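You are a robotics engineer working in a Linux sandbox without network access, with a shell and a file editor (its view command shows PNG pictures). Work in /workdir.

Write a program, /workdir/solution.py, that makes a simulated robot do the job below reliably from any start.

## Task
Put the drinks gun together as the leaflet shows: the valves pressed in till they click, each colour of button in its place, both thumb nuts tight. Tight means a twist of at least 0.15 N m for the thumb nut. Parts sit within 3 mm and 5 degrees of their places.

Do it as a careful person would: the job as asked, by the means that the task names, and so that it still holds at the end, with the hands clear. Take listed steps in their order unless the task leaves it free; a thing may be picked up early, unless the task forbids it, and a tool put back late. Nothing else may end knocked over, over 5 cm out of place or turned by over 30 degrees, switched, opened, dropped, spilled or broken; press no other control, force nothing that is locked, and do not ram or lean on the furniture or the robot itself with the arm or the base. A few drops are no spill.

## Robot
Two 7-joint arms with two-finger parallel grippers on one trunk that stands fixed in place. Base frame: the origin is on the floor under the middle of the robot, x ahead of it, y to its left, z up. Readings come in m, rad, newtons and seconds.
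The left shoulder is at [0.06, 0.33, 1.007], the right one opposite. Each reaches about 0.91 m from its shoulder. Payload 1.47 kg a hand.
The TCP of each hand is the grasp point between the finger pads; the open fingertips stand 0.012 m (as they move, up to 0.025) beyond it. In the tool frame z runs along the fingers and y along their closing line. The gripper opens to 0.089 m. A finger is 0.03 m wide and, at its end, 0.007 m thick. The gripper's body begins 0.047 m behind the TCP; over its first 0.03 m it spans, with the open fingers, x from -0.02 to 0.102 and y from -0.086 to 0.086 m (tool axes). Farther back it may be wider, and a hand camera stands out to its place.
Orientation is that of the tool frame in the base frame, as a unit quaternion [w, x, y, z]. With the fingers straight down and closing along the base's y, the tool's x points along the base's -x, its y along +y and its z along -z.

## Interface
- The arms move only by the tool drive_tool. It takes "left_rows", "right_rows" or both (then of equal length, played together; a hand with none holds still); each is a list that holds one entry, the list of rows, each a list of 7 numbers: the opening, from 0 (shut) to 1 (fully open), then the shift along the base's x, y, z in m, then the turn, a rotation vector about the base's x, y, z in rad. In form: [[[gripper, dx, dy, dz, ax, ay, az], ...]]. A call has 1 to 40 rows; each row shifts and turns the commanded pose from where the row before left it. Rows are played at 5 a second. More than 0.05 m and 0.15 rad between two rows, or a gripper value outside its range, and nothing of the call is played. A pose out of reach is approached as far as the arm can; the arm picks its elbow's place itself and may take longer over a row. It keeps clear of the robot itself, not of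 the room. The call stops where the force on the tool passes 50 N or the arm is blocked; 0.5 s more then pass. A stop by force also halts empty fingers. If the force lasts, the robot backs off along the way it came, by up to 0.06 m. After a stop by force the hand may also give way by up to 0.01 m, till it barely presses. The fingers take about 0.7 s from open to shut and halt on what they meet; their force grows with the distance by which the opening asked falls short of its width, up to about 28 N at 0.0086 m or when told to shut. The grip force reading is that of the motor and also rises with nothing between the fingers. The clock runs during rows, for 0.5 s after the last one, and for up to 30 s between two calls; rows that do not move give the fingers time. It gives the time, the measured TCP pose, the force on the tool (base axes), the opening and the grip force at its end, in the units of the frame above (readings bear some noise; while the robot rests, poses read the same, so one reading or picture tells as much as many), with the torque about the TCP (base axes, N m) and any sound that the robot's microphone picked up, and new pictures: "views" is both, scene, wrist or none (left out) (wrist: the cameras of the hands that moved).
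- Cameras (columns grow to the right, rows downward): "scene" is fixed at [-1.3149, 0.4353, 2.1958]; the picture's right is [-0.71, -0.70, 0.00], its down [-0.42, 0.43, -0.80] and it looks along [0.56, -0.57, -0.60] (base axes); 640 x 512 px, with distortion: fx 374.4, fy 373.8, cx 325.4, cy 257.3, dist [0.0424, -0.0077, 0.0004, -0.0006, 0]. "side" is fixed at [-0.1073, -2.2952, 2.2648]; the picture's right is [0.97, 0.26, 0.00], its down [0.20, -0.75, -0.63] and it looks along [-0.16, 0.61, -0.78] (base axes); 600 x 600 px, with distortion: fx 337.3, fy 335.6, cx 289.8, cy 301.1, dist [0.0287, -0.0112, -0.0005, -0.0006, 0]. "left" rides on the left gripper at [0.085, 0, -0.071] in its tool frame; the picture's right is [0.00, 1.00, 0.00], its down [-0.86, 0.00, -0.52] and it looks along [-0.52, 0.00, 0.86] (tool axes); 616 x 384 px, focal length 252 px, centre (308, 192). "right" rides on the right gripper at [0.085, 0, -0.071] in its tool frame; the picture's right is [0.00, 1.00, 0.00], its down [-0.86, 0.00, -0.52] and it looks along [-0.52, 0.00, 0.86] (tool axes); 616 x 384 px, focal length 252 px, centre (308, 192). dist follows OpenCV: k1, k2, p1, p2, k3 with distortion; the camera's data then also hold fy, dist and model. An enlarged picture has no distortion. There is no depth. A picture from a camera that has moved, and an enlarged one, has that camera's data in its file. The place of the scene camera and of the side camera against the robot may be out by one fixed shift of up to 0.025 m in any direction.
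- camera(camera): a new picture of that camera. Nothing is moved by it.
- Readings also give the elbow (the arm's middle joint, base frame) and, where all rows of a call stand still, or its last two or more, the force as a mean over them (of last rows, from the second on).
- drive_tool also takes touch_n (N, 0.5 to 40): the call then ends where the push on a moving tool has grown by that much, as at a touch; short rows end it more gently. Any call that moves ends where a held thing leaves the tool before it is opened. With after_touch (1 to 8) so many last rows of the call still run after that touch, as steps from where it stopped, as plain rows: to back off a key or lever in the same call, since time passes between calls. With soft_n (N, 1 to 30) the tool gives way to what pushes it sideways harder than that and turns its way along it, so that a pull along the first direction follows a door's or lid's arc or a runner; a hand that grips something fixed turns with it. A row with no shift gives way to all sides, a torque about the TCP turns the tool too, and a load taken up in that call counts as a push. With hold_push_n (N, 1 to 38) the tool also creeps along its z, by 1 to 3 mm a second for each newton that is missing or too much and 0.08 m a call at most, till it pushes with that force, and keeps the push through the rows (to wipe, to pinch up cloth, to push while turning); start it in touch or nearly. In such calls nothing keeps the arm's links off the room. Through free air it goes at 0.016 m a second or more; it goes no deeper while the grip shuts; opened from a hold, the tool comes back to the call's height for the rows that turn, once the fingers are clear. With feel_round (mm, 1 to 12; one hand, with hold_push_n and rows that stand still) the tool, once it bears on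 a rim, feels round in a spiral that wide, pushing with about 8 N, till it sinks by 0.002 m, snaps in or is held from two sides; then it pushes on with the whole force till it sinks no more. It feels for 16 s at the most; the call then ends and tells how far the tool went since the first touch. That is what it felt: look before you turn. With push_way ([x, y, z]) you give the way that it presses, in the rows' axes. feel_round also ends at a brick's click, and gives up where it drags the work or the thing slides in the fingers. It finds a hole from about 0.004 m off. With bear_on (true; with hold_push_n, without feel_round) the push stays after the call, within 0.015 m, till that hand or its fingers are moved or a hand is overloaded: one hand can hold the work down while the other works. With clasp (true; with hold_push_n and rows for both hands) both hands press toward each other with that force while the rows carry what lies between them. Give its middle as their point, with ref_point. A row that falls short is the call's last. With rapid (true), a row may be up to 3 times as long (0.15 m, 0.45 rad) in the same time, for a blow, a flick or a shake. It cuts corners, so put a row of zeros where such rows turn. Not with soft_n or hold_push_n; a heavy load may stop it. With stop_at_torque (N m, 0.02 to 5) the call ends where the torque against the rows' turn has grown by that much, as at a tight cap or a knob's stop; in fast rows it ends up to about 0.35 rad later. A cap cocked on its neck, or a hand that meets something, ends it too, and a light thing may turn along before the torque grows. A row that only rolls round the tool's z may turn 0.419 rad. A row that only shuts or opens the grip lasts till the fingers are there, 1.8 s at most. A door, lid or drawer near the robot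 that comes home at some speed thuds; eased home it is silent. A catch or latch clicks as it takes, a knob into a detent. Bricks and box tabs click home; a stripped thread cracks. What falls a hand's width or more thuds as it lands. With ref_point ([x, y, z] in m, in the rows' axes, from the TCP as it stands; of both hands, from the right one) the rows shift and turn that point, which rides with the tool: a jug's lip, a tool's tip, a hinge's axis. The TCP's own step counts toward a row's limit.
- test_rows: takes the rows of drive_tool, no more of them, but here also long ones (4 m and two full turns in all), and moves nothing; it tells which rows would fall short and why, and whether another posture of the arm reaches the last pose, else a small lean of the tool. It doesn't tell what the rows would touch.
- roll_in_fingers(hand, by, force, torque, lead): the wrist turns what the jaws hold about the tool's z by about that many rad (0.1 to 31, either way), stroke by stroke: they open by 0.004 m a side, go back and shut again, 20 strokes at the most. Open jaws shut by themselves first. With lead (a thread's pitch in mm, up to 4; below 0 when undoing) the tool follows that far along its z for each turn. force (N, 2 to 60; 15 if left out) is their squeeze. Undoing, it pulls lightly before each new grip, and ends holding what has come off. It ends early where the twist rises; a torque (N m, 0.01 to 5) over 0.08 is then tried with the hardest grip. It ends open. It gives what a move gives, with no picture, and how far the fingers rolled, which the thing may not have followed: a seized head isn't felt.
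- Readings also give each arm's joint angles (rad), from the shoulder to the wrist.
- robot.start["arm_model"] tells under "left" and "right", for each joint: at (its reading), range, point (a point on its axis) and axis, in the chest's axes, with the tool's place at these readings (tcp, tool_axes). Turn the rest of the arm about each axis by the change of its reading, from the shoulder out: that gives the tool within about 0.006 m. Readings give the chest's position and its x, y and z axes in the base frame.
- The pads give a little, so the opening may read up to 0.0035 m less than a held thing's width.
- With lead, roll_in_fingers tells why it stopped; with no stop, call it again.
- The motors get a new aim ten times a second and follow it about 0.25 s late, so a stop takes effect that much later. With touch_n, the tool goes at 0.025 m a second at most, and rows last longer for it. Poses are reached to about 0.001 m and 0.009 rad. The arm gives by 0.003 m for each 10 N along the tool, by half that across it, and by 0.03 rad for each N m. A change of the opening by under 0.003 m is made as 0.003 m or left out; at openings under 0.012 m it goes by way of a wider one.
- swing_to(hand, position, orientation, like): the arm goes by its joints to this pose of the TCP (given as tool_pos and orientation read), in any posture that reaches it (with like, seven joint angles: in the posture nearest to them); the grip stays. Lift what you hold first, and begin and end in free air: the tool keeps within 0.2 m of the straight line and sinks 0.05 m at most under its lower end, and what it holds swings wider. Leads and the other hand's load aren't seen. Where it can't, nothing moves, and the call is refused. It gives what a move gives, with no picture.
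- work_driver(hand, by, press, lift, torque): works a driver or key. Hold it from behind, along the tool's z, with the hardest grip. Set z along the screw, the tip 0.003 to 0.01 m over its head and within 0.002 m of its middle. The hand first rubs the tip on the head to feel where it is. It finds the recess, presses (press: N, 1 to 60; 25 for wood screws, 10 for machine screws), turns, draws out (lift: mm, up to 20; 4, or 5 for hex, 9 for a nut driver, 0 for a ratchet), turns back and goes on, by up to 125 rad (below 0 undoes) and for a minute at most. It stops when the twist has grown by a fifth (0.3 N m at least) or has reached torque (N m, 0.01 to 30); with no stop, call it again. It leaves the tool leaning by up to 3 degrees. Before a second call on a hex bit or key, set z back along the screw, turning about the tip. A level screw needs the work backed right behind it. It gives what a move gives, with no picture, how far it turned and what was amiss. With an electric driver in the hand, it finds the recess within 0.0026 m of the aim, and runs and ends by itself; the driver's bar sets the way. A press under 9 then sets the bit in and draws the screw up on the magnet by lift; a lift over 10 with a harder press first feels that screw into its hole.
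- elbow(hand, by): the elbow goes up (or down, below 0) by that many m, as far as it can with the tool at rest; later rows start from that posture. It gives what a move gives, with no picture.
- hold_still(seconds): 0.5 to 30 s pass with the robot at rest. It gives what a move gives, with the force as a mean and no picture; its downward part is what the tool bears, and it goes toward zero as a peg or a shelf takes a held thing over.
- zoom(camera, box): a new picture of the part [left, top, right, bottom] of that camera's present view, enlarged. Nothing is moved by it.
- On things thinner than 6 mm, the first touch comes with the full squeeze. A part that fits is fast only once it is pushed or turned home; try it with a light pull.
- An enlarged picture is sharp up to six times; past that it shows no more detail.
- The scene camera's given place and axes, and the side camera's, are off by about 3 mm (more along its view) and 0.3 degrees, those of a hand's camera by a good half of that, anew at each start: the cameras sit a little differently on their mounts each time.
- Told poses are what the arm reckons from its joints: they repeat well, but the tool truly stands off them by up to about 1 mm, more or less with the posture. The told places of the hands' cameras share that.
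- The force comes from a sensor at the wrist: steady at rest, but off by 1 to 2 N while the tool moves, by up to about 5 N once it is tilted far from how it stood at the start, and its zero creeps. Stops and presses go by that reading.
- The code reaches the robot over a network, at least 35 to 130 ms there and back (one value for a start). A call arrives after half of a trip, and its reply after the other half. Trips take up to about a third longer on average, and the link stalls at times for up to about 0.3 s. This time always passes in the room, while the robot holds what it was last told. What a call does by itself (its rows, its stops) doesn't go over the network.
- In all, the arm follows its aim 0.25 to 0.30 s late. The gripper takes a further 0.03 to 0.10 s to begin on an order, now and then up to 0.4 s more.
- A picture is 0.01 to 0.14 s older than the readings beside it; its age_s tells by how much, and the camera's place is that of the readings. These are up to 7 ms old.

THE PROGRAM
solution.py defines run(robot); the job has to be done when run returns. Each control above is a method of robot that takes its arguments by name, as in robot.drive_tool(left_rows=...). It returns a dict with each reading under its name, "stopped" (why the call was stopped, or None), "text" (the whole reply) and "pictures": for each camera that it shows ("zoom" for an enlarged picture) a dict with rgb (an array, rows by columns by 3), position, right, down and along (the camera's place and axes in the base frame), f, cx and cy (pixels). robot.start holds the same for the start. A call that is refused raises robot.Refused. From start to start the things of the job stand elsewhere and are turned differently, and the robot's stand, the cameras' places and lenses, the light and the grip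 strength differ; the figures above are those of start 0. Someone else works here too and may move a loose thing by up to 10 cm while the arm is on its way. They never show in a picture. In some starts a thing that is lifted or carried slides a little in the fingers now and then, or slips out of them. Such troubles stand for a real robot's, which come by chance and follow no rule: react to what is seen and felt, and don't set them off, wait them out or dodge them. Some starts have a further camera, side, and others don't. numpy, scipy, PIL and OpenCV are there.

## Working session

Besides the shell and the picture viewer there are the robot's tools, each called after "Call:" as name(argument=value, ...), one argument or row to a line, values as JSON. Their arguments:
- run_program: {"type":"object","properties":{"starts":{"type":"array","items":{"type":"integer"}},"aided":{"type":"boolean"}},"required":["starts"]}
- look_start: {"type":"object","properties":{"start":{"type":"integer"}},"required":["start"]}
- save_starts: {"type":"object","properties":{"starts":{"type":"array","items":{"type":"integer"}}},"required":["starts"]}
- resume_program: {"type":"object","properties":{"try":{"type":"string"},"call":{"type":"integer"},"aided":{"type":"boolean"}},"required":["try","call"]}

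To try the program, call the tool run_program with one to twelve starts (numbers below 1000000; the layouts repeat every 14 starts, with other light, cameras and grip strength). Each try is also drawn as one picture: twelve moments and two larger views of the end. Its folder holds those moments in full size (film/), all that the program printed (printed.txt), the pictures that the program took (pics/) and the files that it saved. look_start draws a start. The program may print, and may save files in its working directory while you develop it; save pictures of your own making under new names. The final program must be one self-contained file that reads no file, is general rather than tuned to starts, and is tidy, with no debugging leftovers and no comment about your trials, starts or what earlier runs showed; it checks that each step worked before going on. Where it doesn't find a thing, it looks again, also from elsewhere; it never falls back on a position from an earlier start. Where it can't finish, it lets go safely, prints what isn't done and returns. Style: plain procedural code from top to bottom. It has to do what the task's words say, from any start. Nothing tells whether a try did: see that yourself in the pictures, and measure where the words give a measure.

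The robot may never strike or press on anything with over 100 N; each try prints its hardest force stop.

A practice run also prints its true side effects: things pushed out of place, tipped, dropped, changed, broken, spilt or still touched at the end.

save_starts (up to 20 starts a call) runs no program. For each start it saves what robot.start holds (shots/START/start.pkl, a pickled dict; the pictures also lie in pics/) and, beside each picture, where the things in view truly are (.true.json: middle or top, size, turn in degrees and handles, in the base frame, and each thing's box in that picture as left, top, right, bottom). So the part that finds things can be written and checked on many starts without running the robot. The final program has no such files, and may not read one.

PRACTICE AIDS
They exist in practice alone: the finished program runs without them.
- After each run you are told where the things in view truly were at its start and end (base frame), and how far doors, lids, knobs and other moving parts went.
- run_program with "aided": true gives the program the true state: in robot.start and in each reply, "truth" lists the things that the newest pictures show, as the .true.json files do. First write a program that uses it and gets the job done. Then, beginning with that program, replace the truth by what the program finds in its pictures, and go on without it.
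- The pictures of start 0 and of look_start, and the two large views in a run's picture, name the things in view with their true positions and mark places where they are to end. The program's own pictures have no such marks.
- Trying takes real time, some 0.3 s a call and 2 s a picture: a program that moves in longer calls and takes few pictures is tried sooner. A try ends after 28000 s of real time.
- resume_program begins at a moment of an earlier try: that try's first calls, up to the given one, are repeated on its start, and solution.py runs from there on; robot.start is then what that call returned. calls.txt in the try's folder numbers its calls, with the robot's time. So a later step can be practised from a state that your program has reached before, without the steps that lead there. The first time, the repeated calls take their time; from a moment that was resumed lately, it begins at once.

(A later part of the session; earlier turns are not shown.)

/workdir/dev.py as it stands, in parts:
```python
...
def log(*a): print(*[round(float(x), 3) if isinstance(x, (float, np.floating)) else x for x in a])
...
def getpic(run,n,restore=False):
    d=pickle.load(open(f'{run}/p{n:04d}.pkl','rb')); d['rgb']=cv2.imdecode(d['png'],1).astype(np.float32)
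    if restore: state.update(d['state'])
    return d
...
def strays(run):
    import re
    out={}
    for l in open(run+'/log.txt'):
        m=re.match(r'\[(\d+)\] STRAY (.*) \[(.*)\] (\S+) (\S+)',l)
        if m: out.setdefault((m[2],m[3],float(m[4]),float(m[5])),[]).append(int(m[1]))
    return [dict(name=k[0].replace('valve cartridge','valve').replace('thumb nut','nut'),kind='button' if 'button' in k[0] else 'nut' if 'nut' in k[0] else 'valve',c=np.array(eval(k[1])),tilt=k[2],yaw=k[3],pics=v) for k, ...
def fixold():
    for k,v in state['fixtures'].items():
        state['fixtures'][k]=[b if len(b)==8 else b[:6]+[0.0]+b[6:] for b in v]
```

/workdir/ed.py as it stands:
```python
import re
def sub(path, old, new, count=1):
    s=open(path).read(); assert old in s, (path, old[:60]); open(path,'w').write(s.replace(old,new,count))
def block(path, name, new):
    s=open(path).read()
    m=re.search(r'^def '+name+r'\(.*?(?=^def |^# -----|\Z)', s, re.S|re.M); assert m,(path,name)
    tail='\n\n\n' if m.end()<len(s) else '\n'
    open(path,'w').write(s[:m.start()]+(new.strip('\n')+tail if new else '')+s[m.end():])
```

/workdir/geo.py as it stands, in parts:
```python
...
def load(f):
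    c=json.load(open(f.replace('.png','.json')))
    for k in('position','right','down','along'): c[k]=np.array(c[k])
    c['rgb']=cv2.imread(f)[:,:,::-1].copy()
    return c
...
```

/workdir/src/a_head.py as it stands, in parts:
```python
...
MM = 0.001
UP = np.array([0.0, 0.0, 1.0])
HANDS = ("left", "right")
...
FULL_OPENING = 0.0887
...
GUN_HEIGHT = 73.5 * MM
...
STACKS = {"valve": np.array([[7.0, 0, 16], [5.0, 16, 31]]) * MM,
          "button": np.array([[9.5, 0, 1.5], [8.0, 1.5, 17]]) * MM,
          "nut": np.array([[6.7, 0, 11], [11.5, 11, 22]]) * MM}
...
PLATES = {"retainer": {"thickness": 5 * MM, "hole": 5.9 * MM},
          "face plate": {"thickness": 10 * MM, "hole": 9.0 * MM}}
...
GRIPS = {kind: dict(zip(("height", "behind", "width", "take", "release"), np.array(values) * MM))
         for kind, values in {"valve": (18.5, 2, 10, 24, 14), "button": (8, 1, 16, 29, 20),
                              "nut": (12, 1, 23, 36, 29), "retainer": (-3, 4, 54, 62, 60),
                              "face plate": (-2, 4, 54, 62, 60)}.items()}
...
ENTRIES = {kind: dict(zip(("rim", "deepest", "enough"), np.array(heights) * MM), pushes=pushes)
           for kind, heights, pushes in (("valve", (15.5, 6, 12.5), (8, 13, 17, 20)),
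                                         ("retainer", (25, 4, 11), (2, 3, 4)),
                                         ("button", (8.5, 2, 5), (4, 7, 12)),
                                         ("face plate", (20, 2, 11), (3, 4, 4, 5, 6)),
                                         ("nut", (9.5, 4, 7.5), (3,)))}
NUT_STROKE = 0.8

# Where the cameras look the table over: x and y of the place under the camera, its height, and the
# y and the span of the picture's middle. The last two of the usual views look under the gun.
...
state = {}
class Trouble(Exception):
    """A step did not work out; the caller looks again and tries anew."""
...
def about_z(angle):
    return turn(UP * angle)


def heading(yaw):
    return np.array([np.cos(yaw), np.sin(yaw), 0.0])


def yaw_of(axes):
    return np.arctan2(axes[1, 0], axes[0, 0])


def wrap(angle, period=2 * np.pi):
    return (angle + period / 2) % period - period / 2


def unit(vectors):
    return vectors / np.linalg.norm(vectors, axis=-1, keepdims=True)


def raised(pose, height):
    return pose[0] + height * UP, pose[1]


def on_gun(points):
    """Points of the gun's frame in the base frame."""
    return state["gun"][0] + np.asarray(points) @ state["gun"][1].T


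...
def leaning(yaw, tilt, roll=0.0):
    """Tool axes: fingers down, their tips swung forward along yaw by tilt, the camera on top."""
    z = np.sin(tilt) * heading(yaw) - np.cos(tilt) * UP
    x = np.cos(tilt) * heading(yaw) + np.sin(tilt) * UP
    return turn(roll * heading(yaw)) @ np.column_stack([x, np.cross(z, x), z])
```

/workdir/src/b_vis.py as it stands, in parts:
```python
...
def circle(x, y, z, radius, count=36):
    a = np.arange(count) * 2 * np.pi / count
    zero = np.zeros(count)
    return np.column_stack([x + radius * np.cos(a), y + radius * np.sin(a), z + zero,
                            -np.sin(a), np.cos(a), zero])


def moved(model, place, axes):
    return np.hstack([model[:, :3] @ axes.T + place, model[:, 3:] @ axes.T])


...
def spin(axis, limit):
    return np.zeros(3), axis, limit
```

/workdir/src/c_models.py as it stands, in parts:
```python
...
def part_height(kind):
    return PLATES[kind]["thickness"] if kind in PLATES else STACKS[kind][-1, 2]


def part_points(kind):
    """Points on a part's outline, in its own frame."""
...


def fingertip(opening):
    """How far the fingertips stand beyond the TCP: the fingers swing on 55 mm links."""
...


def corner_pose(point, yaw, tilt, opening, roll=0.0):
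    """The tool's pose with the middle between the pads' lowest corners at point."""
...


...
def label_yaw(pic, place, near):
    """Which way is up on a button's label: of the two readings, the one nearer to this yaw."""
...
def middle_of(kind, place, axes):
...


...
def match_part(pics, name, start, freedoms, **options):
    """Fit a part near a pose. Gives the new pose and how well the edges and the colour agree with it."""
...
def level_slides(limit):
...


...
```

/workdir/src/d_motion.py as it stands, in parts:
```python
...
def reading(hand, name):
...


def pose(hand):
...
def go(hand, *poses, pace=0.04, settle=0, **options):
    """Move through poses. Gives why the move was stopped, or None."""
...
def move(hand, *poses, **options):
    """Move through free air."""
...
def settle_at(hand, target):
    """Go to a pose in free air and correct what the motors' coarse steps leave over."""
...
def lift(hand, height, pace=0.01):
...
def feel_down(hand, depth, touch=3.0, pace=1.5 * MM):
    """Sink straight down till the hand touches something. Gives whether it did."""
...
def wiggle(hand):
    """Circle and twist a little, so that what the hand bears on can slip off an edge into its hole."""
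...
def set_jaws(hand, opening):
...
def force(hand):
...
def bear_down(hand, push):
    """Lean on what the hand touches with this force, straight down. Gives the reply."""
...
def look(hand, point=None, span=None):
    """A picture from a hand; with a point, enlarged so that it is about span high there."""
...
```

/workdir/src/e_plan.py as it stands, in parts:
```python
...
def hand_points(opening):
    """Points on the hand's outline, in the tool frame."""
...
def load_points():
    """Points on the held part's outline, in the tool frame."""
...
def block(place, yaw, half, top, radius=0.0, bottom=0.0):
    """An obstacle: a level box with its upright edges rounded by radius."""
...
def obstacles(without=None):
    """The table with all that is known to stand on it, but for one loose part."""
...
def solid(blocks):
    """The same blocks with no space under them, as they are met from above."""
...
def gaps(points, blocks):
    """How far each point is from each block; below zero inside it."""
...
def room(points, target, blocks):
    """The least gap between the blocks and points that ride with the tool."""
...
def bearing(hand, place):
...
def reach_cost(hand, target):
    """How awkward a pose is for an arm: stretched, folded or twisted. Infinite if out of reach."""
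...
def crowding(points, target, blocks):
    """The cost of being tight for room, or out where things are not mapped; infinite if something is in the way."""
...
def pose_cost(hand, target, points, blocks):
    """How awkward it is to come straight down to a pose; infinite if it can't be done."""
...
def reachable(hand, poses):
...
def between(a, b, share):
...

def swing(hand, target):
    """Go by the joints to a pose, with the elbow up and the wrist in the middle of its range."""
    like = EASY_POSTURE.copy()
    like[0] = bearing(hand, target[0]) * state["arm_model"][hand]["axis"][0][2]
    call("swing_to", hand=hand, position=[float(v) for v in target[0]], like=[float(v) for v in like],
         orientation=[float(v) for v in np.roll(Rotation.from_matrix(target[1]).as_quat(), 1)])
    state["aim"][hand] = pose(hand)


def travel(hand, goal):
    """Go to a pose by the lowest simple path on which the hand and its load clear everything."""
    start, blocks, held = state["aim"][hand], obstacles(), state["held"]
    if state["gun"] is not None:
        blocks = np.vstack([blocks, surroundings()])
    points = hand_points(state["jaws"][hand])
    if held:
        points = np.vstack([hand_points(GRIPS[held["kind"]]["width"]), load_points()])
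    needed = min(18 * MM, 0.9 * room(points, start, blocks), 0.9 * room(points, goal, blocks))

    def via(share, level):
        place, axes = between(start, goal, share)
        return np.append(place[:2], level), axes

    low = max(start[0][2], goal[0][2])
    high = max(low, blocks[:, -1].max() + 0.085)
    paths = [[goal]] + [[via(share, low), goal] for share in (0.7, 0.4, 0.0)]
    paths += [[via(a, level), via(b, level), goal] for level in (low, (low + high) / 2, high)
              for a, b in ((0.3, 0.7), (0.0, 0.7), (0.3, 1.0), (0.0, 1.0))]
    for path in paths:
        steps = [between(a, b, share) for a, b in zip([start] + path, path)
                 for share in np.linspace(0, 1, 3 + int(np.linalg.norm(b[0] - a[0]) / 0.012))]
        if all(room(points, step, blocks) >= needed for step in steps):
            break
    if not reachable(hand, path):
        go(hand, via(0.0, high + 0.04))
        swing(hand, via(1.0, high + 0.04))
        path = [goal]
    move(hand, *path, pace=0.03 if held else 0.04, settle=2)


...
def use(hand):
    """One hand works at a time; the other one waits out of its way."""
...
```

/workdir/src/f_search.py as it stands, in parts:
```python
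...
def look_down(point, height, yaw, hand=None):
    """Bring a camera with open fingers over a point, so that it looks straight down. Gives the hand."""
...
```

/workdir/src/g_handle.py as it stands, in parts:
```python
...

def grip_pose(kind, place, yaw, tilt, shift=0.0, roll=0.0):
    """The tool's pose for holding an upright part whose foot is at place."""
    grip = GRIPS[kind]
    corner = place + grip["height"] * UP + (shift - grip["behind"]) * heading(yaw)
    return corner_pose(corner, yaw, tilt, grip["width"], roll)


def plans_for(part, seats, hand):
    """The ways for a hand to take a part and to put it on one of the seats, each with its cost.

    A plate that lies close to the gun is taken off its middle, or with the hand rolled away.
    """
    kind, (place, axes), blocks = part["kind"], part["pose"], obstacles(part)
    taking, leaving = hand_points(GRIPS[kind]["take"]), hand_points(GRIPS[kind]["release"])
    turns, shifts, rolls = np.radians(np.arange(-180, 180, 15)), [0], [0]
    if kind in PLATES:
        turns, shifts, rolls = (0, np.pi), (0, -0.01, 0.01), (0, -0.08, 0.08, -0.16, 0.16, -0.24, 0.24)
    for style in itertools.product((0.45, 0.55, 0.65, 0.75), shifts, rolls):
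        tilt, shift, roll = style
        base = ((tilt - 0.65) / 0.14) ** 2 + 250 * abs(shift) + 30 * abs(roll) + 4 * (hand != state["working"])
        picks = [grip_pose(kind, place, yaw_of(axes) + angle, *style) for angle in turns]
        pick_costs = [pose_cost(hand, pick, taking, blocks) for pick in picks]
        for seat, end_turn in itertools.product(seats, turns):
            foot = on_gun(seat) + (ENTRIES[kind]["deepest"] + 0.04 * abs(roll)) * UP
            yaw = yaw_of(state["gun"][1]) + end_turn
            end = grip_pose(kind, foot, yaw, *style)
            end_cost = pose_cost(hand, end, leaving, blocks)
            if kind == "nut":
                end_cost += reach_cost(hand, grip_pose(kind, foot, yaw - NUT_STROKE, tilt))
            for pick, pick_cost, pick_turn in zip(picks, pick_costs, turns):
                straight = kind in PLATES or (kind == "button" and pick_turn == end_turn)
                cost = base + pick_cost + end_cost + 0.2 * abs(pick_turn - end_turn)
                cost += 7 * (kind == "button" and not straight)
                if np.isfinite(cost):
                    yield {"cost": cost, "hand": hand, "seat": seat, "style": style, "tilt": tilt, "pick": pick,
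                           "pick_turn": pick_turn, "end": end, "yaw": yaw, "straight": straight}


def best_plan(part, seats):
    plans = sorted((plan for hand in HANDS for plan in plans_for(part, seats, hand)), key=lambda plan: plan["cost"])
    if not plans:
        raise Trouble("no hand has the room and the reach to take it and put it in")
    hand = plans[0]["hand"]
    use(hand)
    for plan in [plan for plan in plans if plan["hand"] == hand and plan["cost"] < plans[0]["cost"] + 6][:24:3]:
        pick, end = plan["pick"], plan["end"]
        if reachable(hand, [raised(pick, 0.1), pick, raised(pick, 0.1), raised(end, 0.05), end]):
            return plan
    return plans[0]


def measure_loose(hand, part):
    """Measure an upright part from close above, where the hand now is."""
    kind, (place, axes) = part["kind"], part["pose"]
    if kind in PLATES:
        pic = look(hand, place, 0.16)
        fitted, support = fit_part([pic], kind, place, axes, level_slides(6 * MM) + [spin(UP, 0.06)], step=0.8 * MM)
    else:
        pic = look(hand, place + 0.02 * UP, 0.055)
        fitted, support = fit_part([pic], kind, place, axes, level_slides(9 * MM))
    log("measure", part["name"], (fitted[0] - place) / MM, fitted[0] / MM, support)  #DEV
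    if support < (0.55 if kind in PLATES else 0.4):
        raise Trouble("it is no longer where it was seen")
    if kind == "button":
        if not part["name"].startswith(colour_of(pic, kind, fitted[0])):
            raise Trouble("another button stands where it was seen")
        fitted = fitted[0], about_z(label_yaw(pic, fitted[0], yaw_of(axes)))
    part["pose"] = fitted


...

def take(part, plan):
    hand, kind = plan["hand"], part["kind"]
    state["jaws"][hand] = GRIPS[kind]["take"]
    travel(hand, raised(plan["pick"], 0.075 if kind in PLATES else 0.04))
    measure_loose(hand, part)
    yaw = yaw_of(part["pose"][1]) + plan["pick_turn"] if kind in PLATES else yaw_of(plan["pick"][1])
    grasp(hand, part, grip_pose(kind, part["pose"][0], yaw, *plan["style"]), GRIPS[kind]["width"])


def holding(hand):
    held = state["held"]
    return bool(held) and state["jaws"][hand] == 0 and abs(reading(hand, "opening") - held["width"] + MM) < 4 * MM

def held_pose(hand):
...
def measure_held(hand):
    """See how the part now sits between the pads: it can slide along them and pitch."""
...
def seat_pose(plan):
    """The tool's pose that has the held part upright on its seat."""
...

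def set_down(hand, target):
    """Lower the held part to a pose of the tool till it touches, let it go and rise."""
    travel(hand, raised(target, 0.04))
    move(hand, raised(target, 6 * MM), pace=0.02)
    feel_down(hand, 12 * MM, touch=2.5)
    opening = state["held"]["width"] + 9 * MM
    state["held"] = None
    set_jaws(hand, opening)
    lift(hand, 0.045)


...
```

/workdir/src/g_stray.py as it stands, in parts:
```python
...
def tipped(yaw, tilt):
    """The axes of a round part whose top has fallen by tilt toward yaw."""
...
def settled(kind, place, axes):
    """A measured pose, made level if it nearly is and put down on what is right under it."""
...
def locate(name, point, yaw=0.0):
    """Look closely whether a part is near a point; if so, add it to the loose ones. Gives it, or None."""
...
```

```bash
cd /workdir && python3 - <<'E'
from ed import *
sub('src/a_head.py','''NUT_STROKE = 0.8
''','''NUT_STROKE = 0.8
TILTS = (-0.35, -0.2, 0.0, 0.25, 0.5, 0.75, 0.95, 1.1, 1.2)
''')
sub('src/e_plan.py','''hand_points(GRIPS[held["kind"]]["width"])''','''hand_points(held["width"])''')
sub('src/e_plan.py','''        steps = [between(a, b, share) for a, b in zip([start] + path, path)
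                 for share in np.linspace(0, 1, 3 + int(np.linalg.norm(b[0] - a[0]) / 0.012))]
        if all(room(points, step, blocks) >= needed for step in steps):
''','''        if all(room(points, step, blocks) >= needed for step in steps_along([start] + path)):
''')
sub('src/e_plan.py','''def swing(hand, target):''','''def steps_along(path):
    return (between(a, b, share) for a, b in zip(path, path[1:]) for share in
            np.linspace(0, 1, 3 + int(np.linalg.norm(b[0] - a[0]) / 0.012 + np.linalg.norm(b[1] - a[1]) / 0.2)))


def swing(hand, target):''')
block('src/g_handle.py','grip_pose','''
def grip_pose(kind, place, yaw, tilt, shift=0.0, roll=0.0, higher=0.0):
    """The tool's pose for holding an upright part whose foot is at place."""
    grip = GRIPS[kind]
    corner = place + (grip["height"] + higher) * UP + (shift - grip["behind"]) * heading(yaw)
    return corner_pose(corner, yaw, tilt, grip["width"], roll)


def pick_pose(part, angle, style):
    """The tool's pose for taking a part as it lies, turned by angle from the part's own yaw."""
    (place, axes), (offset, tool) = part["pose"], grip_pose(part["kind"], np.zeros(3), angle, *style)
    return place + axes @ offset, axes @ tool
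''')
block('src/g_handle.py','plans_for','''
def plans_for(part, seats, hand):
    """The ways for a hand to take a part and to put it on one of the seats, each with its cost.

    A plate close to the gun is taken off its middle or with the hand rolled away, one that lies flat higher up.
    """
    kind, blocks = part["kind"], obstacles(part)
    taking, leaving = hand_points(GRIPS[kind]["take"]), hand_points(GRIPS[kind]["release"])
    turns, shifts, rolls, heights = np.radians(np.arange(-180, 180, 15)), [0], [0], [0]
    if kind in PLATES:
        turns, shifts, rolls = (0, np.pi), (0, -0.01, 0.01), (0, -0.08, 0.08, -0.16, 0.16, -0.24, 0.24)
        heights = [0, 1.3 * MM - GRIPS[kind]["height"]]
    for style in itertools.product((0.45, 0.55, 0.65, 0.75), shifts, rolls, heights):
        tilt, shift, roll, higher = style
        base = ((tilt - 0.65) / 0.14) ** 2 + 250 * abs(shift) + 30 * abs(roll) + 2000 * higher
        base += 4 * (hand != state["working"])
        picks = [pick_pose(part, angle, style) for angle in turns]
        pick_costs = [pose_cost(hand, pick, taking, blocks) for pick in picks]
        for seat, end_turn in itertools.product(seats, turns) if np.isfinite(min(pick_costs)) else ():
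            foot = on_gun(seat) + (ENTRIES[kind]["deepest"] + 0.04 * abs(roll)) * UP
            yaw = yaw_of(state["gun"][1]) + end_turn
            end = grip_pose(kind, foot, yaw, *style)
            end_cost = pose_cost(hand, end, leaving, blocks)
            if kind == "nut":
                end_cost += reach_cost(hand, grip_pose(kind, foot, yaw - NUT_STROKE, tilt))
            for pick, pick_cost, pick_turn in zip(picks, pick_costs, turns):
                straight = kind in PLATES or (kind == "button" and pick_turn == end_turn)
                cost = base + pick_cost + end_cost + 0.2 * abs(pick_turn - end_turn)
                cost += 7 * (kind == "button" and not straight)
                if np.isfinite(cost):
                    yield {"cost": cost, "hand": hand, "seat": seat, "style": style, "tilt": tilt, "pick": pick,
                           "pick_turn": pick_turn, "end": end, "yaw": yaw, "straight": straight}
''')
block('src/g_handle.py','best_plan','''
def best_plan(part, seats):
    """The easiest way to take a part straight to one of the seats, or None."""
    if part["pose"][1][2, 2] < (0.7 if part["kind"] in PLATES else 0.999):
        return None
    plans = sorted((plan for hand in HANDS for plan in plans_for(part, seats, hand)), key=lambda plan: plan["cost"])
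    if not plans:
        return None
    hand = plans[0]["hand"]
    use(hand)
    for plan in [plan for plan in plans if plan["hand"] == hand and plan["cost"] < plans[0]["cost"] + 6][:24:3]:
        pick, end = plan["pick"], plan["end"]
        if reachable(hand, [raised(pick, 0.1), pick, raised(pick, 0.1), raised(end, 0.05), end]):
            return plan
    return plans[0]
''')
block('src/g_handle.py','measure_loose','''
def measure_loose(hand, part):
    """Measure a part from close above, where the hand now is. Gives whether it shows there."""
    kind, (place, axes) = part["kind"], part["pose"]
    pic = look(hand, middle_of(kind, place, axes), 0.16 if kind in PLATES else 0.06)
    freedoms = level_slides(6 * MM) + [spin(UP, 0.06)] if kind in PLATES else level_slides(9 * MM)
    fitted, support = match_part([pic], part["name"], part["pose"], freedoms, step=(0.8 if kind in PLATES else 0.5) * MM)
    log("measure", part["name"], (fitted[0] - place) / MM, fitted[0] / MM, support)  #DEV
    if support < (0.5 if kind in PLATES else 0.38):
        return False
    if kind == "button" and axes[2, 2] > 0.999:
        fitted = fitted[0], about_z(label_yaw(pic, fitted[0], yaw_of(axes)))
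    part["pose"] = fitted
    return True
''')
block('src/g_handle.py','grasp','''
def grasp(hand, part, approach, width, in_hand=None):
    """Follow the approach till the open jaws are round a part, shut them and go back the same way."""
    if go(hand, *approach, pace=5 * MM, touch_n=5):
        raise Trouble("the fingers met something on their way to it")
    if abs(set_jaws(hand, 0.0) - width + MM) > 3 * MM:
        raise Trouble("the fingers did not shut on it")
    place, axes = pose(hand)
    in_hand = in_hand or ((part["pose"][0] - place) @ axes, axes.T @ part["pose"][1])
    state["loose"] = [other for other in state["loose"] if other is not part]
    state["held"] = dict(part, in_hand=in_hand, width=width)
    move(hand, *[raised(step, 1.5 * MM) for step in approach[::-1]], pace=7 * MM)
''')
block('src/g_handle.py','take','''
def take(part, plan):
    hand, kind, yaw = plan["hand"], part["kind"], yaw_of(part["pose"][1])
    state["jaws"][hand] = GRIPS[kind]["take"]
    travel(hand, raised(plan["pick"], 0.075 if kind in PLATES else 0.04))
    if not measure_loose(hand, part):
        raise Trouble("it is no longer where it was seen")
    label_turn = (yaw_of(part["pose"][1]) - yaw) * (kind == "button")
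    target = pick_pose(part, plan["pick_turn"] - label_turn, plan["style"])
    move(hand, raised(target, 0.04), settle=1)
    grasp(hand, part, [raised(target, 0.04), target], GRIPS[kind]["width"])
''')
block('src/g_handle.py','insert','''
def work_in(hand, kind, level):
    """Sink the held part toward its seat, pushing harder where it sticks. Gives the height left over it."""
    entry = ENTRIES[kind]
    feel_down(hand, pose(hand)[0][2] - level - entry["deepest"])
    for push in entry["pushes"]:
        left = pose(hand)[0][2] - level
        log("left", push, left / MM)  #DEV
        if left < entry["deepest"] + 2 * MM or (push > 8 and left > entry["rim"] - 1.2 * MM):
            break
        bear_down(hand, push)
        if kind in PLATES:
            wiggle(hand)
            if force(hand)[2] < push - 1:
                rest = pose(hand)[0][2] - level - entry["deepest"]
                go(hand, raised(state["aim"][hand], -rest), pace=1.5 * MM, touch_n=3)
    left = pose(hand)[0][2] - level
    if force(hand)[2] > 2.5:
        bear_down(hand, 0)
    return left


def insert(plan):
    """Carry the held part to its seat and work it in; where it lands on the rim, try a little aside."""
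    hand, kind = plan["hand"], state["held"]["kind"]
    entry = ENTRIES[kind]
    travel(hand, raised(seat_pose(plan), obstacles()[:, -1].max() + 0.015 - on_gun(plan["seat"])[2]))
    for aside in np.array([(0, 0), (0, 0), (1.5, 0), (-1.5, 0), (0, 1.3), (0, -1.3)]) * MM:
        measure_held(hand)
        place, axes = seat_pose(plan)
        place = place + about_z(plan["yaw"]) @ np.append(aside, 0)
        settle_at(hand, raised((place, axes), entry["rim"] + 5 * MM))
        left = work_in(hand, kind, place[2])
        log("in", left / MM, (pose(hand)[0] - place) / MM)  #DEV
        if left < entry["enough"] and holding(hand):
            return
        move(hand, raised(pose(hand), entry["rim"] + 8 * MM - left), pace=6 * MM, settle=1)
    raise Trouble("it would not go into its place")
''')
s=open('src/g_handle.py').read()
s=s[:s.index('def set_down(')].rstrip('\n')+'\n'
open('src/g_handle.py','w').write(s)
E
cat > src/g_tip.py <<'E'


# ---------------------------------------------------------------- setting parts right

def bite(kind, offset, turned):
    """The width at which the pads shut on a round part, and the length that they hold.

    The part's pose is given in the tool's axes, from the middle of the pads' ends.
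    """
    def under_pads(points, margin):
        return (np.abs(points[..., 0]) < 0.015 - margin) & (points[..., 2] < -margin)

    heights = np.arange(0.5 * MM, part_height(kind), MM)
    radii = STACKS[kind][np.searchsorted(STACKS[kind][:, 2], heights), 0]
    core = offset + heights[:, None] * turned[:, 2]
    if abs(turned[1, 2]) > 0.5:
        return part_height(kind), 9 * MM * under_pads(core[0], 2.5 * MM)
    ring = circle(0, 0, 0, 1, 24)[:, :3] @ turned.T
    skin = core[:, None] + radii[:, None, None] * ring
    width = 2 * np.abs(skin[under_pads(skin, -MM), 1]).max(initial=0)
    return width, MM * np.sum(under_pads(core, 2 * MM) & (2 * radii > width - 3.2 * MM))


def way_down(kind, offset, turned):
    """The tilt at which best to set down a part held so, and what that costs: least if it then stands."""
    axis = turned[:, 2]
    upright = np.arctan2(axis[0], -axis[2])
    ways = ((0, 0.3 if kind == "button" else 0.2, 0), (np.pi / 2, 0.25, 12), (-np.pi / 2, 0.25, 12), (np.pi, 0.2, 24))
    if abs(axis[1]) > 0.5:
        upright, ways = 0.3, ((0, 0, 14),)
    for further, slack, cost in ways:
        wanted = wrap(upright + further)
        tilt = np.clip(wanted, TILTS[0], TILTS[-1])
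        up = UP @ leaning(0, tilt)
        spare = -0.015 * abs(up[0]) - ((offset + part_points(kind) @ turned.T) @ up).min()
        if abs(tilt - wanted) <= slack and spare > (-2 if cost else 1.5) * MM:
            return tilt, cost + 12 * abs(tilt - wanted) + max(0, 3 - spare / MM)
    return 0.0, np.inf


def loose_grips(part):
    """The ways to grip a round part however it lies, each with what it costs to set the part right from there."""
    kind, (place, axes) = part["kind"], part["pose"]
    middle, lowest = middle_of(kind, place, axes), (place + part_points(kind) @ axes.T)[:, 2].min()
    for angle, tilt in itertools.product(np.radians(np.arange(0, 360, 15)), TILTS):
        yaw = np.arctan2(axes[1, 2], axes[0, 2]) + angle
        tool = leaning(yaw, tilt)
        axis = axes[:, 2] @ tool
        square = unit(axis * ([0, 1, 0] if abs(axis[1]) > 0.7 else [1, 0, 1]))
        askew = np.linalg.norm(square - axis)
        reaches = [(reach_cost(hand, (middle, tool)) + 3 * (hand != state["working"]), hand) for hand in HANDS]
        if askew > 0.3 or not np.isfinite(min(reaches)[0]):
            continue
        turned = Rotation.align_vectors([square], [axis])[0].as_matrix() @ tool.T @ axes
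        for ahead, height in itertools.product(np.arange(-21, 22, 3.0), (2, 4, 7, 10, 14, 19)):
            corner = np.append(middle[:2], lowest + height * MM) + ahead * MM * heading(yaw)
            tips = corner + tool[:, 0] * (0.015 if tilt >= 0 else -0.015)
            offset = (middle - tips) @ tool - middle_of(kind, 0, turned)
            width, length = bite(kind, offset, turned)
            if length >= 5 * MM:
                end_tilt, cost = way_down(kind, offset, turned)
                beyond = fingertip(width) * UP
                yield {"cost": cost + min(reaches)[0] + 10 * askew + max(0, 5 - length / (2 * MM)), "yaw": yaw,
                       "hand": min(reaches)[1], "target": (tips - tool @ beyond, tool), "width": width,
                       "in_hand": (offset + beyond, turned), "end_tilt": end_tilt}


def best_grips(part):
    """The best few grips for which there is room, each with an opening and an approach from above or from behind."""
    blocks, found = obstacles(part), []
    for grip in sorted(loose_grips(part), key=lambda grip: grip["cost"]):
        if not np.isfinite(grip["cost"]) or (len(found) > 5 and grip["cost"] > found[5]["cost"]):
            break
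        target = grip["target"]
        behind = target[0] - 0.04 * heading(grip["yaw"]), target[1]
        for spare, extra in ((13 * MM, 0), (8 * MM, 4)):
            points = np.vstack([hand_points(grip["width"] + spare), hand_points(grip["width"])[:66]])
            cost, approach = crowding(points, target, solid(blocks)), [raised(target, 0.04), target]
            if not np.isfinite(cost) and np.isfinite(crowding(points, target, blocks)):
                approach = [raised(behind, 0.04), behind, target]
                cost = 3 + max(crowding(points, step, blocks) for step in steps_along(approach))
            if np.isfinite(cost):
                found.append(dict(grip, cost=grip["cost"] + cost + extra, opening=grip["width"] + spare, approach=approach))
        found.sort(key=lambda grip: grip["cost"])
    return found[:6]


def clear_spot(hand, tilt):
    """The tool's pose, at this tilt, for setting the held round part down where it is easy to take again."""
    blocks, options, (offset, turned) = obstacles(), [], state["held"]["in_hand"]
    points = np.vstack([hand_points(state["held"]["width"] + 9 * MM), load_points()])
    for x, y in itertools.product(np.arange(-0.235, 0.05, 0.025), np.arange(-0.2, 0.22, 0.025)):
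        spot = on_gun([x, y, -GUN_HEIGHT])
        space = gaps(spot[None], solid(blocks[1:])).min()
        for swivel in (0, 0.4, -0.4, 0.8, -0.8) if space > 0.022 else ():
            axes = leaning(bearing(hand, spot) + swivel, tilt)
            place = spot - axes @ middle_of(state["held"]["kind"], offset, turned)
            place[2] = spot[2] - (points @ axes.T)[:, 2].min()
            cost = pose_cost(hand, (place, axes), points, blocks[1:]) + max(0, 5 - space / 0.01) ** 2
            axis = axes @ turned[:, 2]
            if axis[2] < 0.8:
                lying = np.arctan2(axis[1], axis[0]) if axis[2] > -0.8 else bearing(hand, spot)
                onward = (spot, leaning(lying, TILTS[0])), (spot, leaning(lying + np.pi, TILTS[-1]))
                cost += min(30, *[pose_cost(hand, raised(then, 0.03), points, blocks) for then in onward])
            options.append((cost + 6 * np.linalg.norm(place - pose(hand)[0]), (place, axes)))
    options = [target for cost, target in sorted(options, key=lambda option: option[0]) if np.isfinite(cost)]
    if not options:
        raise Trouble("there is no free spot to set it down")
    return next((target for target in options[:24:3] if reachable(hand, [raised(target, 0.06), target])), options[0])


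def set_down(hand, target):
    """Lower the held part to a pose of the tool till it touches, let it go and rise. Gives its middle."""
    travel(hand, raised(target, 0.04))
    move(hand, raised(target, 9 * MM), pace=0.02, settle=2)
    feel_down(hand, 15 * MM, touch=2.0)
    middle, opening = middle_of(state["held"]["kind"], *held_pose(hand)), state["held"]["width"] + 9 * MM
    state["held"] = None
    set_jaws(hand, opening)
    lift(hand, 0.045)
    return middle


def set_right(part):
    """Move a round part that has fallen over, or stands awkwardly, a step nearer to standing free. Gives it anew."""
    grips = best_grips(part)
    if not grips:
        raise Trouble("there is no room to grip it")
    hand = grips[0]["hand"]
    use(hand)
    grip = next((grip for grip in grips if grip["hand"] == hand and reachable(hand, grip["approach"])), grips[0])
    log("REGRIP", part["name"], hand, grip["cost"], "yaw", grip["yaw"], "axis", grip["in_hand"][1][:, 2], grip["end_tilt"], len(grip["approach"]), grip["width"], grip["opening"])  #DEV
    if hand not in state["calibrated"]:
        look_down(part["pose"][0], 0.25, yaw_of(state["gun"][1]), hand)
    state["jaws"][hand] = grip["opening"]
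    travel(hand, grip["approach"][0])
    seen = part["pose"][0]
    if not measure_loose(hand, part) and len(grip["approach"]) == 2:
        raise Trouble("it is no longer where it was seen")
    approach = [(place + part["pose"][0] - seen, axes) for place, axes in grip["approach"]]
    grasp(hand, part, approach, grip["width"], grip["in_hand"])
    part = locate(part["name"], set_down(hand, clear_spot(hand, grip["end_tilt"])))
    if part is None:
        raise Trouble("it did not stay where it was set down")
    return part


def back_off():
    """After trouble: set down what the hand still holds, where it can be taken again, and rise."""
    hand, held = state["working"], state["held"]
    if not holding(hand):
        state["held"] = None
        set_jaws(hand, min(float(reading(hand, "opening")) + 5 * MM, FULL_OPENING))
    go(hand, raised(pose(hand), 0.045), pace=0.01)
    if state["held"]:
        offset, turned = held["in_hand"]
        if held["kind"] in PLATES:
            axes = held["pose"][1] @ turned.T
            set_down(hand, (held["pose"][0] - axes @ offset, axes))
        else:
            set_down(hand, clear_spot(hand, way_down(held["kind"], offset - fingertip(held["width"]) * UP, turned)[0]))
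E
cat > t15.py <<'E'
from dev import *
import sys,time
F={}
for k in (14,19): F.update(pickle.load(open(f'data/strayfit{k}.pkl','rb')))
for s in map(int,sys.argv[1:]):
    run=f'runs/022_start{s}'
    for t in strays(run):
        p=getpic(run,t['pics'][0],True); fixold(); k=t['kind']
        if (s,t['pics'][0]) in F and F[s,t['pics'][0]][3]>0.38: _,pl,ax,_=F[s,t['pics'][0]]
        else:
            ax=tipped(np.radians(t['yaw']+90),np.radians(t['tilt'])); pl=t['c']-middle_of(k,0,ax)+UP*MM*(k=='valve')
        p0=pl; pl,ax=settled(k,pl,ax)
        part=dict(kind=k,name=t['name'],pose=(pl,ax)); state['loose'].append(part); t0=time.time()
        g=best_grips(part)
        gp=(t['c']-state['gun'][0])@state['gun'][1]*1000
        o='NONE'
        if g:
            g=g[0]; tl=np.arctan2(g['target'][1][2,0],-g['target'][1][2,2])
            o=f"{g['hand'][0]} c{g['cost']:.1f} yaw{wrap(g['yaw']):.1f} t{tl:.2f}>{g['end_tilt']:.2f} w{g['width']*1e3:.0f}/{g['opening']*1e3:.0f} n{len(g['approach'])} ay{g['in_hand'][1][1,2]:.0f}"
        print(s,t['name'][:5],np.round(gp),int(t['tilt']),f"dz{(pl-p0)[2]*1e3:.1f}",o,f'{time.time()-t0:.0f}s',flush=True)
E
export OMP_NUM_THREADS=1 OPENBLAS_NUM_THREADS=1; (python3 t15.py 14 15 27 > /tmp/a.txt &  python3 t15.py 19 20 > /tmp/b.txt; wait); cat /tmp/a.txt /tmp/b.txt | sed 's/  */ /g'
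```

```text
14 green [21. 17. 8.] 0 dz0.3 r c0.3 yaw0.4 t0.95>0.95 w16/29 n2 ay-0 1s
14 orang [-12. 74. -66.] 180 dz2.2 l c28.0 yaw-1.4 t0.25>0.25 w19/32 n2 ay-0 4s
14 white [-6. 9. 8.] 0 dz0.2 r c0.3 yaw0.6 t0.75>0.75 w16/29 n2 ay0 1s
14 blue [-159. -125. -65.] 95 dz1.6 r c12.9 yaw1.6 t0.25>0.38 w19/32 n2 ay0 1s
14 valve [-208. 234. -68.] 90 dz0.1 l c16.0 yaw-1.8 t0.00>0.00 w14/27 n2 ay0 1s
14 valve [ 31. -10. 6.] 93 dz2.1 r c16.8 yaw0.3 t1.10>1.15 w14/27 n2 ay0 0s
14 valve [-96. 60. -68.] 90 dz1.4 l c17.0 yaw2.1 t0.00>0.00 w14/27 n2 ay-0 1s
14 valve [-112. 95. -68.] 90 dz1.9 l c16.6 yaw-0.6 t0.00>0.04 w14/27 n2 ay-0 1s
14 nut [-49. 68. -63.] 0 dz1.0 l c3.5 yaw-1.4 t0.00>0.00 w23/36 n2 ay-0 8s
14 nut [ -81. -156. -63.] 180 dz2.8 r c15.9 yaw-0.5 t-0.35>1.20 w13/26 n2 ay-0 1s
15 red b [-28. -77. -43.] 0 dz-0.7 r c0.3 yaw0.5 t0.75>0.75 w16/29 n2 ay-0 1s
15 yello [-162. -92. -64.] 98 dz-1.2 r c13.1 yaw1.9 t0.25>0.13 w19/32 n2 ay0 1s
15 green [-216. -91. -65.] 180 dz0.8 r c17.7 yaw-0.1 t-0.20>1.20 w19/32 n2 ay0 3s
15 blue [-109. -155. -65.] 0 dz-0.0 r c0.3 yaw0.4 t0.00>0.00 w16/29 n2 ay0 2s
15 valve [-177. 110. -44.] 0 dz-3.4 r c0.0 yaw0.7 t0.25>0.25 w10/23 n2 ay-0 2s
15 valve [-22. -19. -62.] 90 dz-0.7 NONE 1s
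15 valve [-146. 127. -67.] 90 dz0.8 r c34.7 yaw-0.2 t0.95>0.30 w31/39 n2 ay-1 2s
15 valve [-105. 42. -62.] 69 dz-0.1 l c16.7 yaw-1.6 t0.50>0.12 w14/27 n2 ay-0 3s
15 nut [ 47. -22. 12.] 0 dz-1.0 r c0.2 yaw0.8 t1.10>1.10 w23/36 n2 ay0 1s
27 white [ 19. 52. -65.] 95 dz1.0 l c22.4 yaw2.4 t0.00>0.07 w19/27 n2 ay-0 3s
27 blue [-55. -87. -65.] 95 dz0.3 l c13.5 yaw-0.5 t-0.20>-0.17 w16/29 n2 ay0 1s
27 valve [-28. 54. -68.] 90 dz0.8 NONE 2s
27 valve [-157. 113. -45.] 0 dz-2.2 l c0.0 yaw0.5 t0.00>0.00 w10/23 n2 ay0 1s
27 valve [-166. 98. -54.] 90 dz-1.7 l c13.7 yaw2.8 t0.00>0.00 w14/27 n2 ay0 1s
27 valve [-23. -8. 6.] 94 dz1.2 l c12.7 yaw-0.6 t0.25>0.11 w14/27 n2 ay0 1s
27 valve [ 33. 61. -68.] 90 dz2.1 NONE 2s
27 valve [-141. 97. -55.] 0 dz-0.2 l c1.4 yaw1.3 t1.20>1.20 w10/23 n2 ay-0 9s
27 nut [39. 14. 11.] 90 dz-0.3 l c1.4 yaw-0.1 t1.20>-0.35 w23/36 n2 ay-0 1s
19 red b [-262. -159. -65.] 95 dz0.5 l c12.7 yaw-2.1 t0.00>-0.13 w19/32 n2 ay0 1s
19 green [-5. 1. 8.] 0 dz-0.1 l c0.3 yaw-0.5 t0.75>0.75 w16/29 n2 ay0 1s
19 orang [-31. -92. -66.] 180 dz1.5 NONE 9s
19 white [-99. -68. -66.] 180 dz0.7 l c19.1 yaw-2.5 t-0.20>1.20 w19/32 n2 ay0 3s
19 blue [-55. -63. -66.] 0 dz2.1 l c17.6 yaw-1.5 t0.25>0.25 w16/29 n2 ay-0 9s
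19 valve [ 90. 94. -68.] 90 dz1.3 l c22.2 yaw-0.3 t0.95>0.30 w31/44 n2 ay1 0s
19 valve [-39. 67. -68.] 90 dz1.2 NONE 2s
19 valve [-186. 45. -68.] 90 dz2.5 l c5.2 yaw-0.0 t1.20>-0.31 w10/23 n2 ay0 1s
19 valve [-85. 110. -51.] 90 dz1.1 l c12.9 yaw1.1 t0.00>-0.05 w14/27 n2 ay-0 1s
19 nut [ 68. 160. -63.] 0 dz0.5 l c0.0 yaw-0.1 t0.50>0.50 w23/36 n2 ay-0 1s
19 nut [ 16. -74. -64.] 68 dz0.6 r c42.3 yaw1.1 t0.50>0.89 w23/31 n2 ay-0 1s
20 red b [-187. -41. -65.] 95 dz3.3 r c15.5 yaw0.8 t1.10>0.30 w17/30 n2 ay1 3s
20 yello [-128. -142. -66.] 0 dz2.5 r c0.3 yaw0.3 t0.00>0.00 w16/29 n2 ay0 2s
20 green [-99. -77. -66.] 0 dz2.6 r c0.3 yaw0.4 t0.25>0.25 w16/29 n2 ay0 2s
20 white [-84. -67. -65.] 95 dz3.5 r c15.0 yaw0.8 t0.25>0.30 w17/30 n2 ay-1 1s
20 blue [-179. -141. -65.] 95 dz2.2 r c5.1 yaw0.0 t1.20>-0.35 w16/29 n2 ay-0 1s
20 valve [-90. 48. -68.] 90 dz2.4 NONE 2s
20 valve [-75. -5. -63.] 90 dz-0.5 NONE 2s
20 valve [-113. -13. -63.] 90 dz-0.5 NONE 2s
20 valve [ 59. 86. -68.] 90 dz3.2 l c6.1 yaw-0.1 t1.20>-0.34 w10/23 n2 ay-0 0s
20 valve [-187. 110. -54.] 90 dz1.9 l c12.3 yaw-0.9 t1.20>-0.33 w10/18 n2 ay-0 1s
```

```bash
cd /workdir && python3 - <<'E'
from ed import *
block('src/g_tip.py','bite','''
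def bite(kind, offset, turned):
    """Where the two pads meet a round part, and how much of its length they then hold.

    The part's pose is given in the tool's axes, from the middle of the pads' ends.
    """
    def under_pads(points, margin):
        return (np.abs(points[..., 0]) < 0.015 - margin) & (points[..., 2] < -margin)

    heights = np.arange(0.5 * MM, part_height(kind), MM)
    radii = STACKS[kind][np.searchsorted(STACKS[kind][:, 2], heights), 0]
    core = offset + heights[:, None] * turned[:, 2]
    skin = core[:, None] + radii[:, None, None] * (circle(0, 0, 0, 1, 24)[:, :3] @ turned.T)
    covered = skin[under_pads(skin, -MM), 1]
    if not len(covered):
        return 0.0, 0.0, 0.0
    low, high = covered.min(), covered.max()
    if abs(turned[1, 2]) < 0.01:
        return low, high, MM * np.sum(under_pads(core, 2 * MM) & (2 * radii > high - low - 3.2 * MM))
    ends = [np.abs(skin[..., 1] - end) < 1.5 * MM for end in (low, high)]
    return low, high, 16 * MM * min(under_pads(skin[end], MM).mean() for end in ends)
''')
block('src/g_tip.py','way_down','''
def way_down(kind, offset, turned):
    """The tilt at which best to set down a part held so, and what that costs: least if it then stands."""
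    axis = turned[:, 2]
    upright = np.arctan2(axis[0], -axis[2])
    for further, slack, cost in ((0, 0.3 if kind == "button" else 0.2, 0), (np.pi / 2, 0.25, 12),
                                 (-np.pi / 2, 0.25, 12), (np.pi, 0.2, 24)):
        wanted = wrap(upright + further)
        tilt = np.clip(wanted, TILTS[0], TILTS[-1])
        up = UP @ leaning(0, tilt)
        spare = -0.015 * abs(up[0]) - ((offset + part_points(kind) @ turned.T) @ up).min()
        if abs(tilt - wanted) <= slack and spare > (-2 if cost else 1.5) * MM:
            return tilt, cost + 12 * abs(tilt - wanted) + max(0, 3 - spare / MM)
    return 0.0, np.inf
''')
block('src/g_tip.py','loose_grips','''
def loose_grips(part):
    """The ways to grip a round part however it lies, each with what it costs to set the part right from there.

    A part that lies nearly square to the pads is taken to come square; another one can only be moved.
    """
    kind, (place, axes) = part["kind"], part["pose"]
    middle, lowest = middle_of(kind, place, axes), (place + part_points(kind) @ axes.T)[:, 2].min()
    for angle, tilt in itertools.product(np.radians(np.arange(0, 360, 12)), TILTS):
        yaw = np.arctan2(axes[1, 2], axes[0, 2]) + angle
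        tool = leaning(yaw, tilt)
        reach, hand = min((reach_cost(hand, (middle, tool)) + 3 * (hand != state["working"]), hand) for hand in HANDS)
        turned = tool.T @ axes
        askew = abs(turned[1, 2])
        if askew < 0.22:
            turned = Rotation.align_vectors([turned[:, 2] * [1, 0, 1]], [turned[:, 2]])[0].as_matrix() @ turned
        for ahead, height in itertools.product(np.arange(-21, 22, 3.0), (2, 4, 7, 10, 14, 19)) if reach < np.inf else ():
            corner = np.append(middle[:2], lowest + height * MM) + ahead * MM * heading(yaw)
            tips = corner + tool[:, 0] * (0.015 if tilt >= 0 else -0.015)
            offset = (middle - tips) @ tool - middle_of(kind, 0, turned)
            low, high, length = bite(kind, offset, turned)
            if length >= 5 * MM and high - low > 9 * MM:
                end_tilt, cost = way_down(kind, offset, turned) if askew < 0.22 else (tilt, 18 + 6 * (askew < 0.97))
                shift = np.array([0, (low + high) / 2, -fingertip(high - low)])
                yield {"cost": cost + reach + 15 * askew * (askew < 0.22) + max(0, 5 - length / (2 * MM)), "hand": hand,
                       "yaw": yaw, "target": (tips + tool @ shift, tool), "width": high - low,
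                       "in_hand": (offset - shift, turned), "end_tilt": end_tilt, "rough": askew >= 0.22}
''')
sub('src/g_tip.py','''            points = np.vstack([hand_points(grip["width"] + spare), hand_points(grip["width"])[:66]])
''','''            points = np.vstack([hand_points(grip["width"] + spare), hand_points(grip["width"])[:66]])
''')
E
export OMP_NUM_THREADS=1 OPENBLAS_NUM_THREADS=1; (python3 t15.py 14 15 27 > /tmp/a.txt &  python3 t15.py 19 20 > /tmp/b.txt; wait); cat /tmp/a.txt /tmp/b.txt | sed 's/  */ /g' | awk '/NONE/ || / c[2-9][0-9]\./'
```

```text
14 orang [-12. 74. -66.] 180 dz2.2 l c27.6 yaw-1.2 t0.25>0.25 w19/32 n2 ay-0 4s
15 valve [-22. -19. -62.] 90 dz-0.7 NONE 2s
15 valve [-146. 127. -67.] 90 dz0.8 r c25.8 yaw-0.0 t0.95>0.95 w31/44 n2 ay-1 6s
27 white [ 19. 52. -65.] 95 dz1.0 l c21.1 yaw-0.8 t0.75>0.68 w18/31 n2 ay0 4s
27 valve [-28. 54. -68.] 90 dz0.8 l c30.4 yaw-0.8 t0.25>0.25 w31/44 n2 ay1 7s
27 valve [ 33. 61. -68.] 90 dz2.1 NONE 5s
19 orang [-31. -92. -66.] 180 dz1.5 NONE 11s
19 valve [ 90. 94. -68.] 90 dz1.3 l c22.7 yaw-0.2 t1.20>1.20 w31/44 n2 ay1 1s
19 valve [-39. 67. -68.] 90 dz1.2 l c54.1 yaw-1.8 t0.25>0.25 w32/40 n2 ay1 6s
19 nut [ 16. -74. -64.] 68 dz0.6 r c28.9 yaw1.3 t0.75>0.75 w25/38 n2 ay-0 4s
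20 valve [-90. 48. -68.] 90 dz2.4 l c34.7 yaw-1.3 t0.25>0.25 w32/45 n2 ay-1 6s
20 valve [-75. -5. -63.] 90 dz-0.5 NONE 5s
20 valve [-113. -13. -63.] 90 dz-0.5 NONE 6s
```

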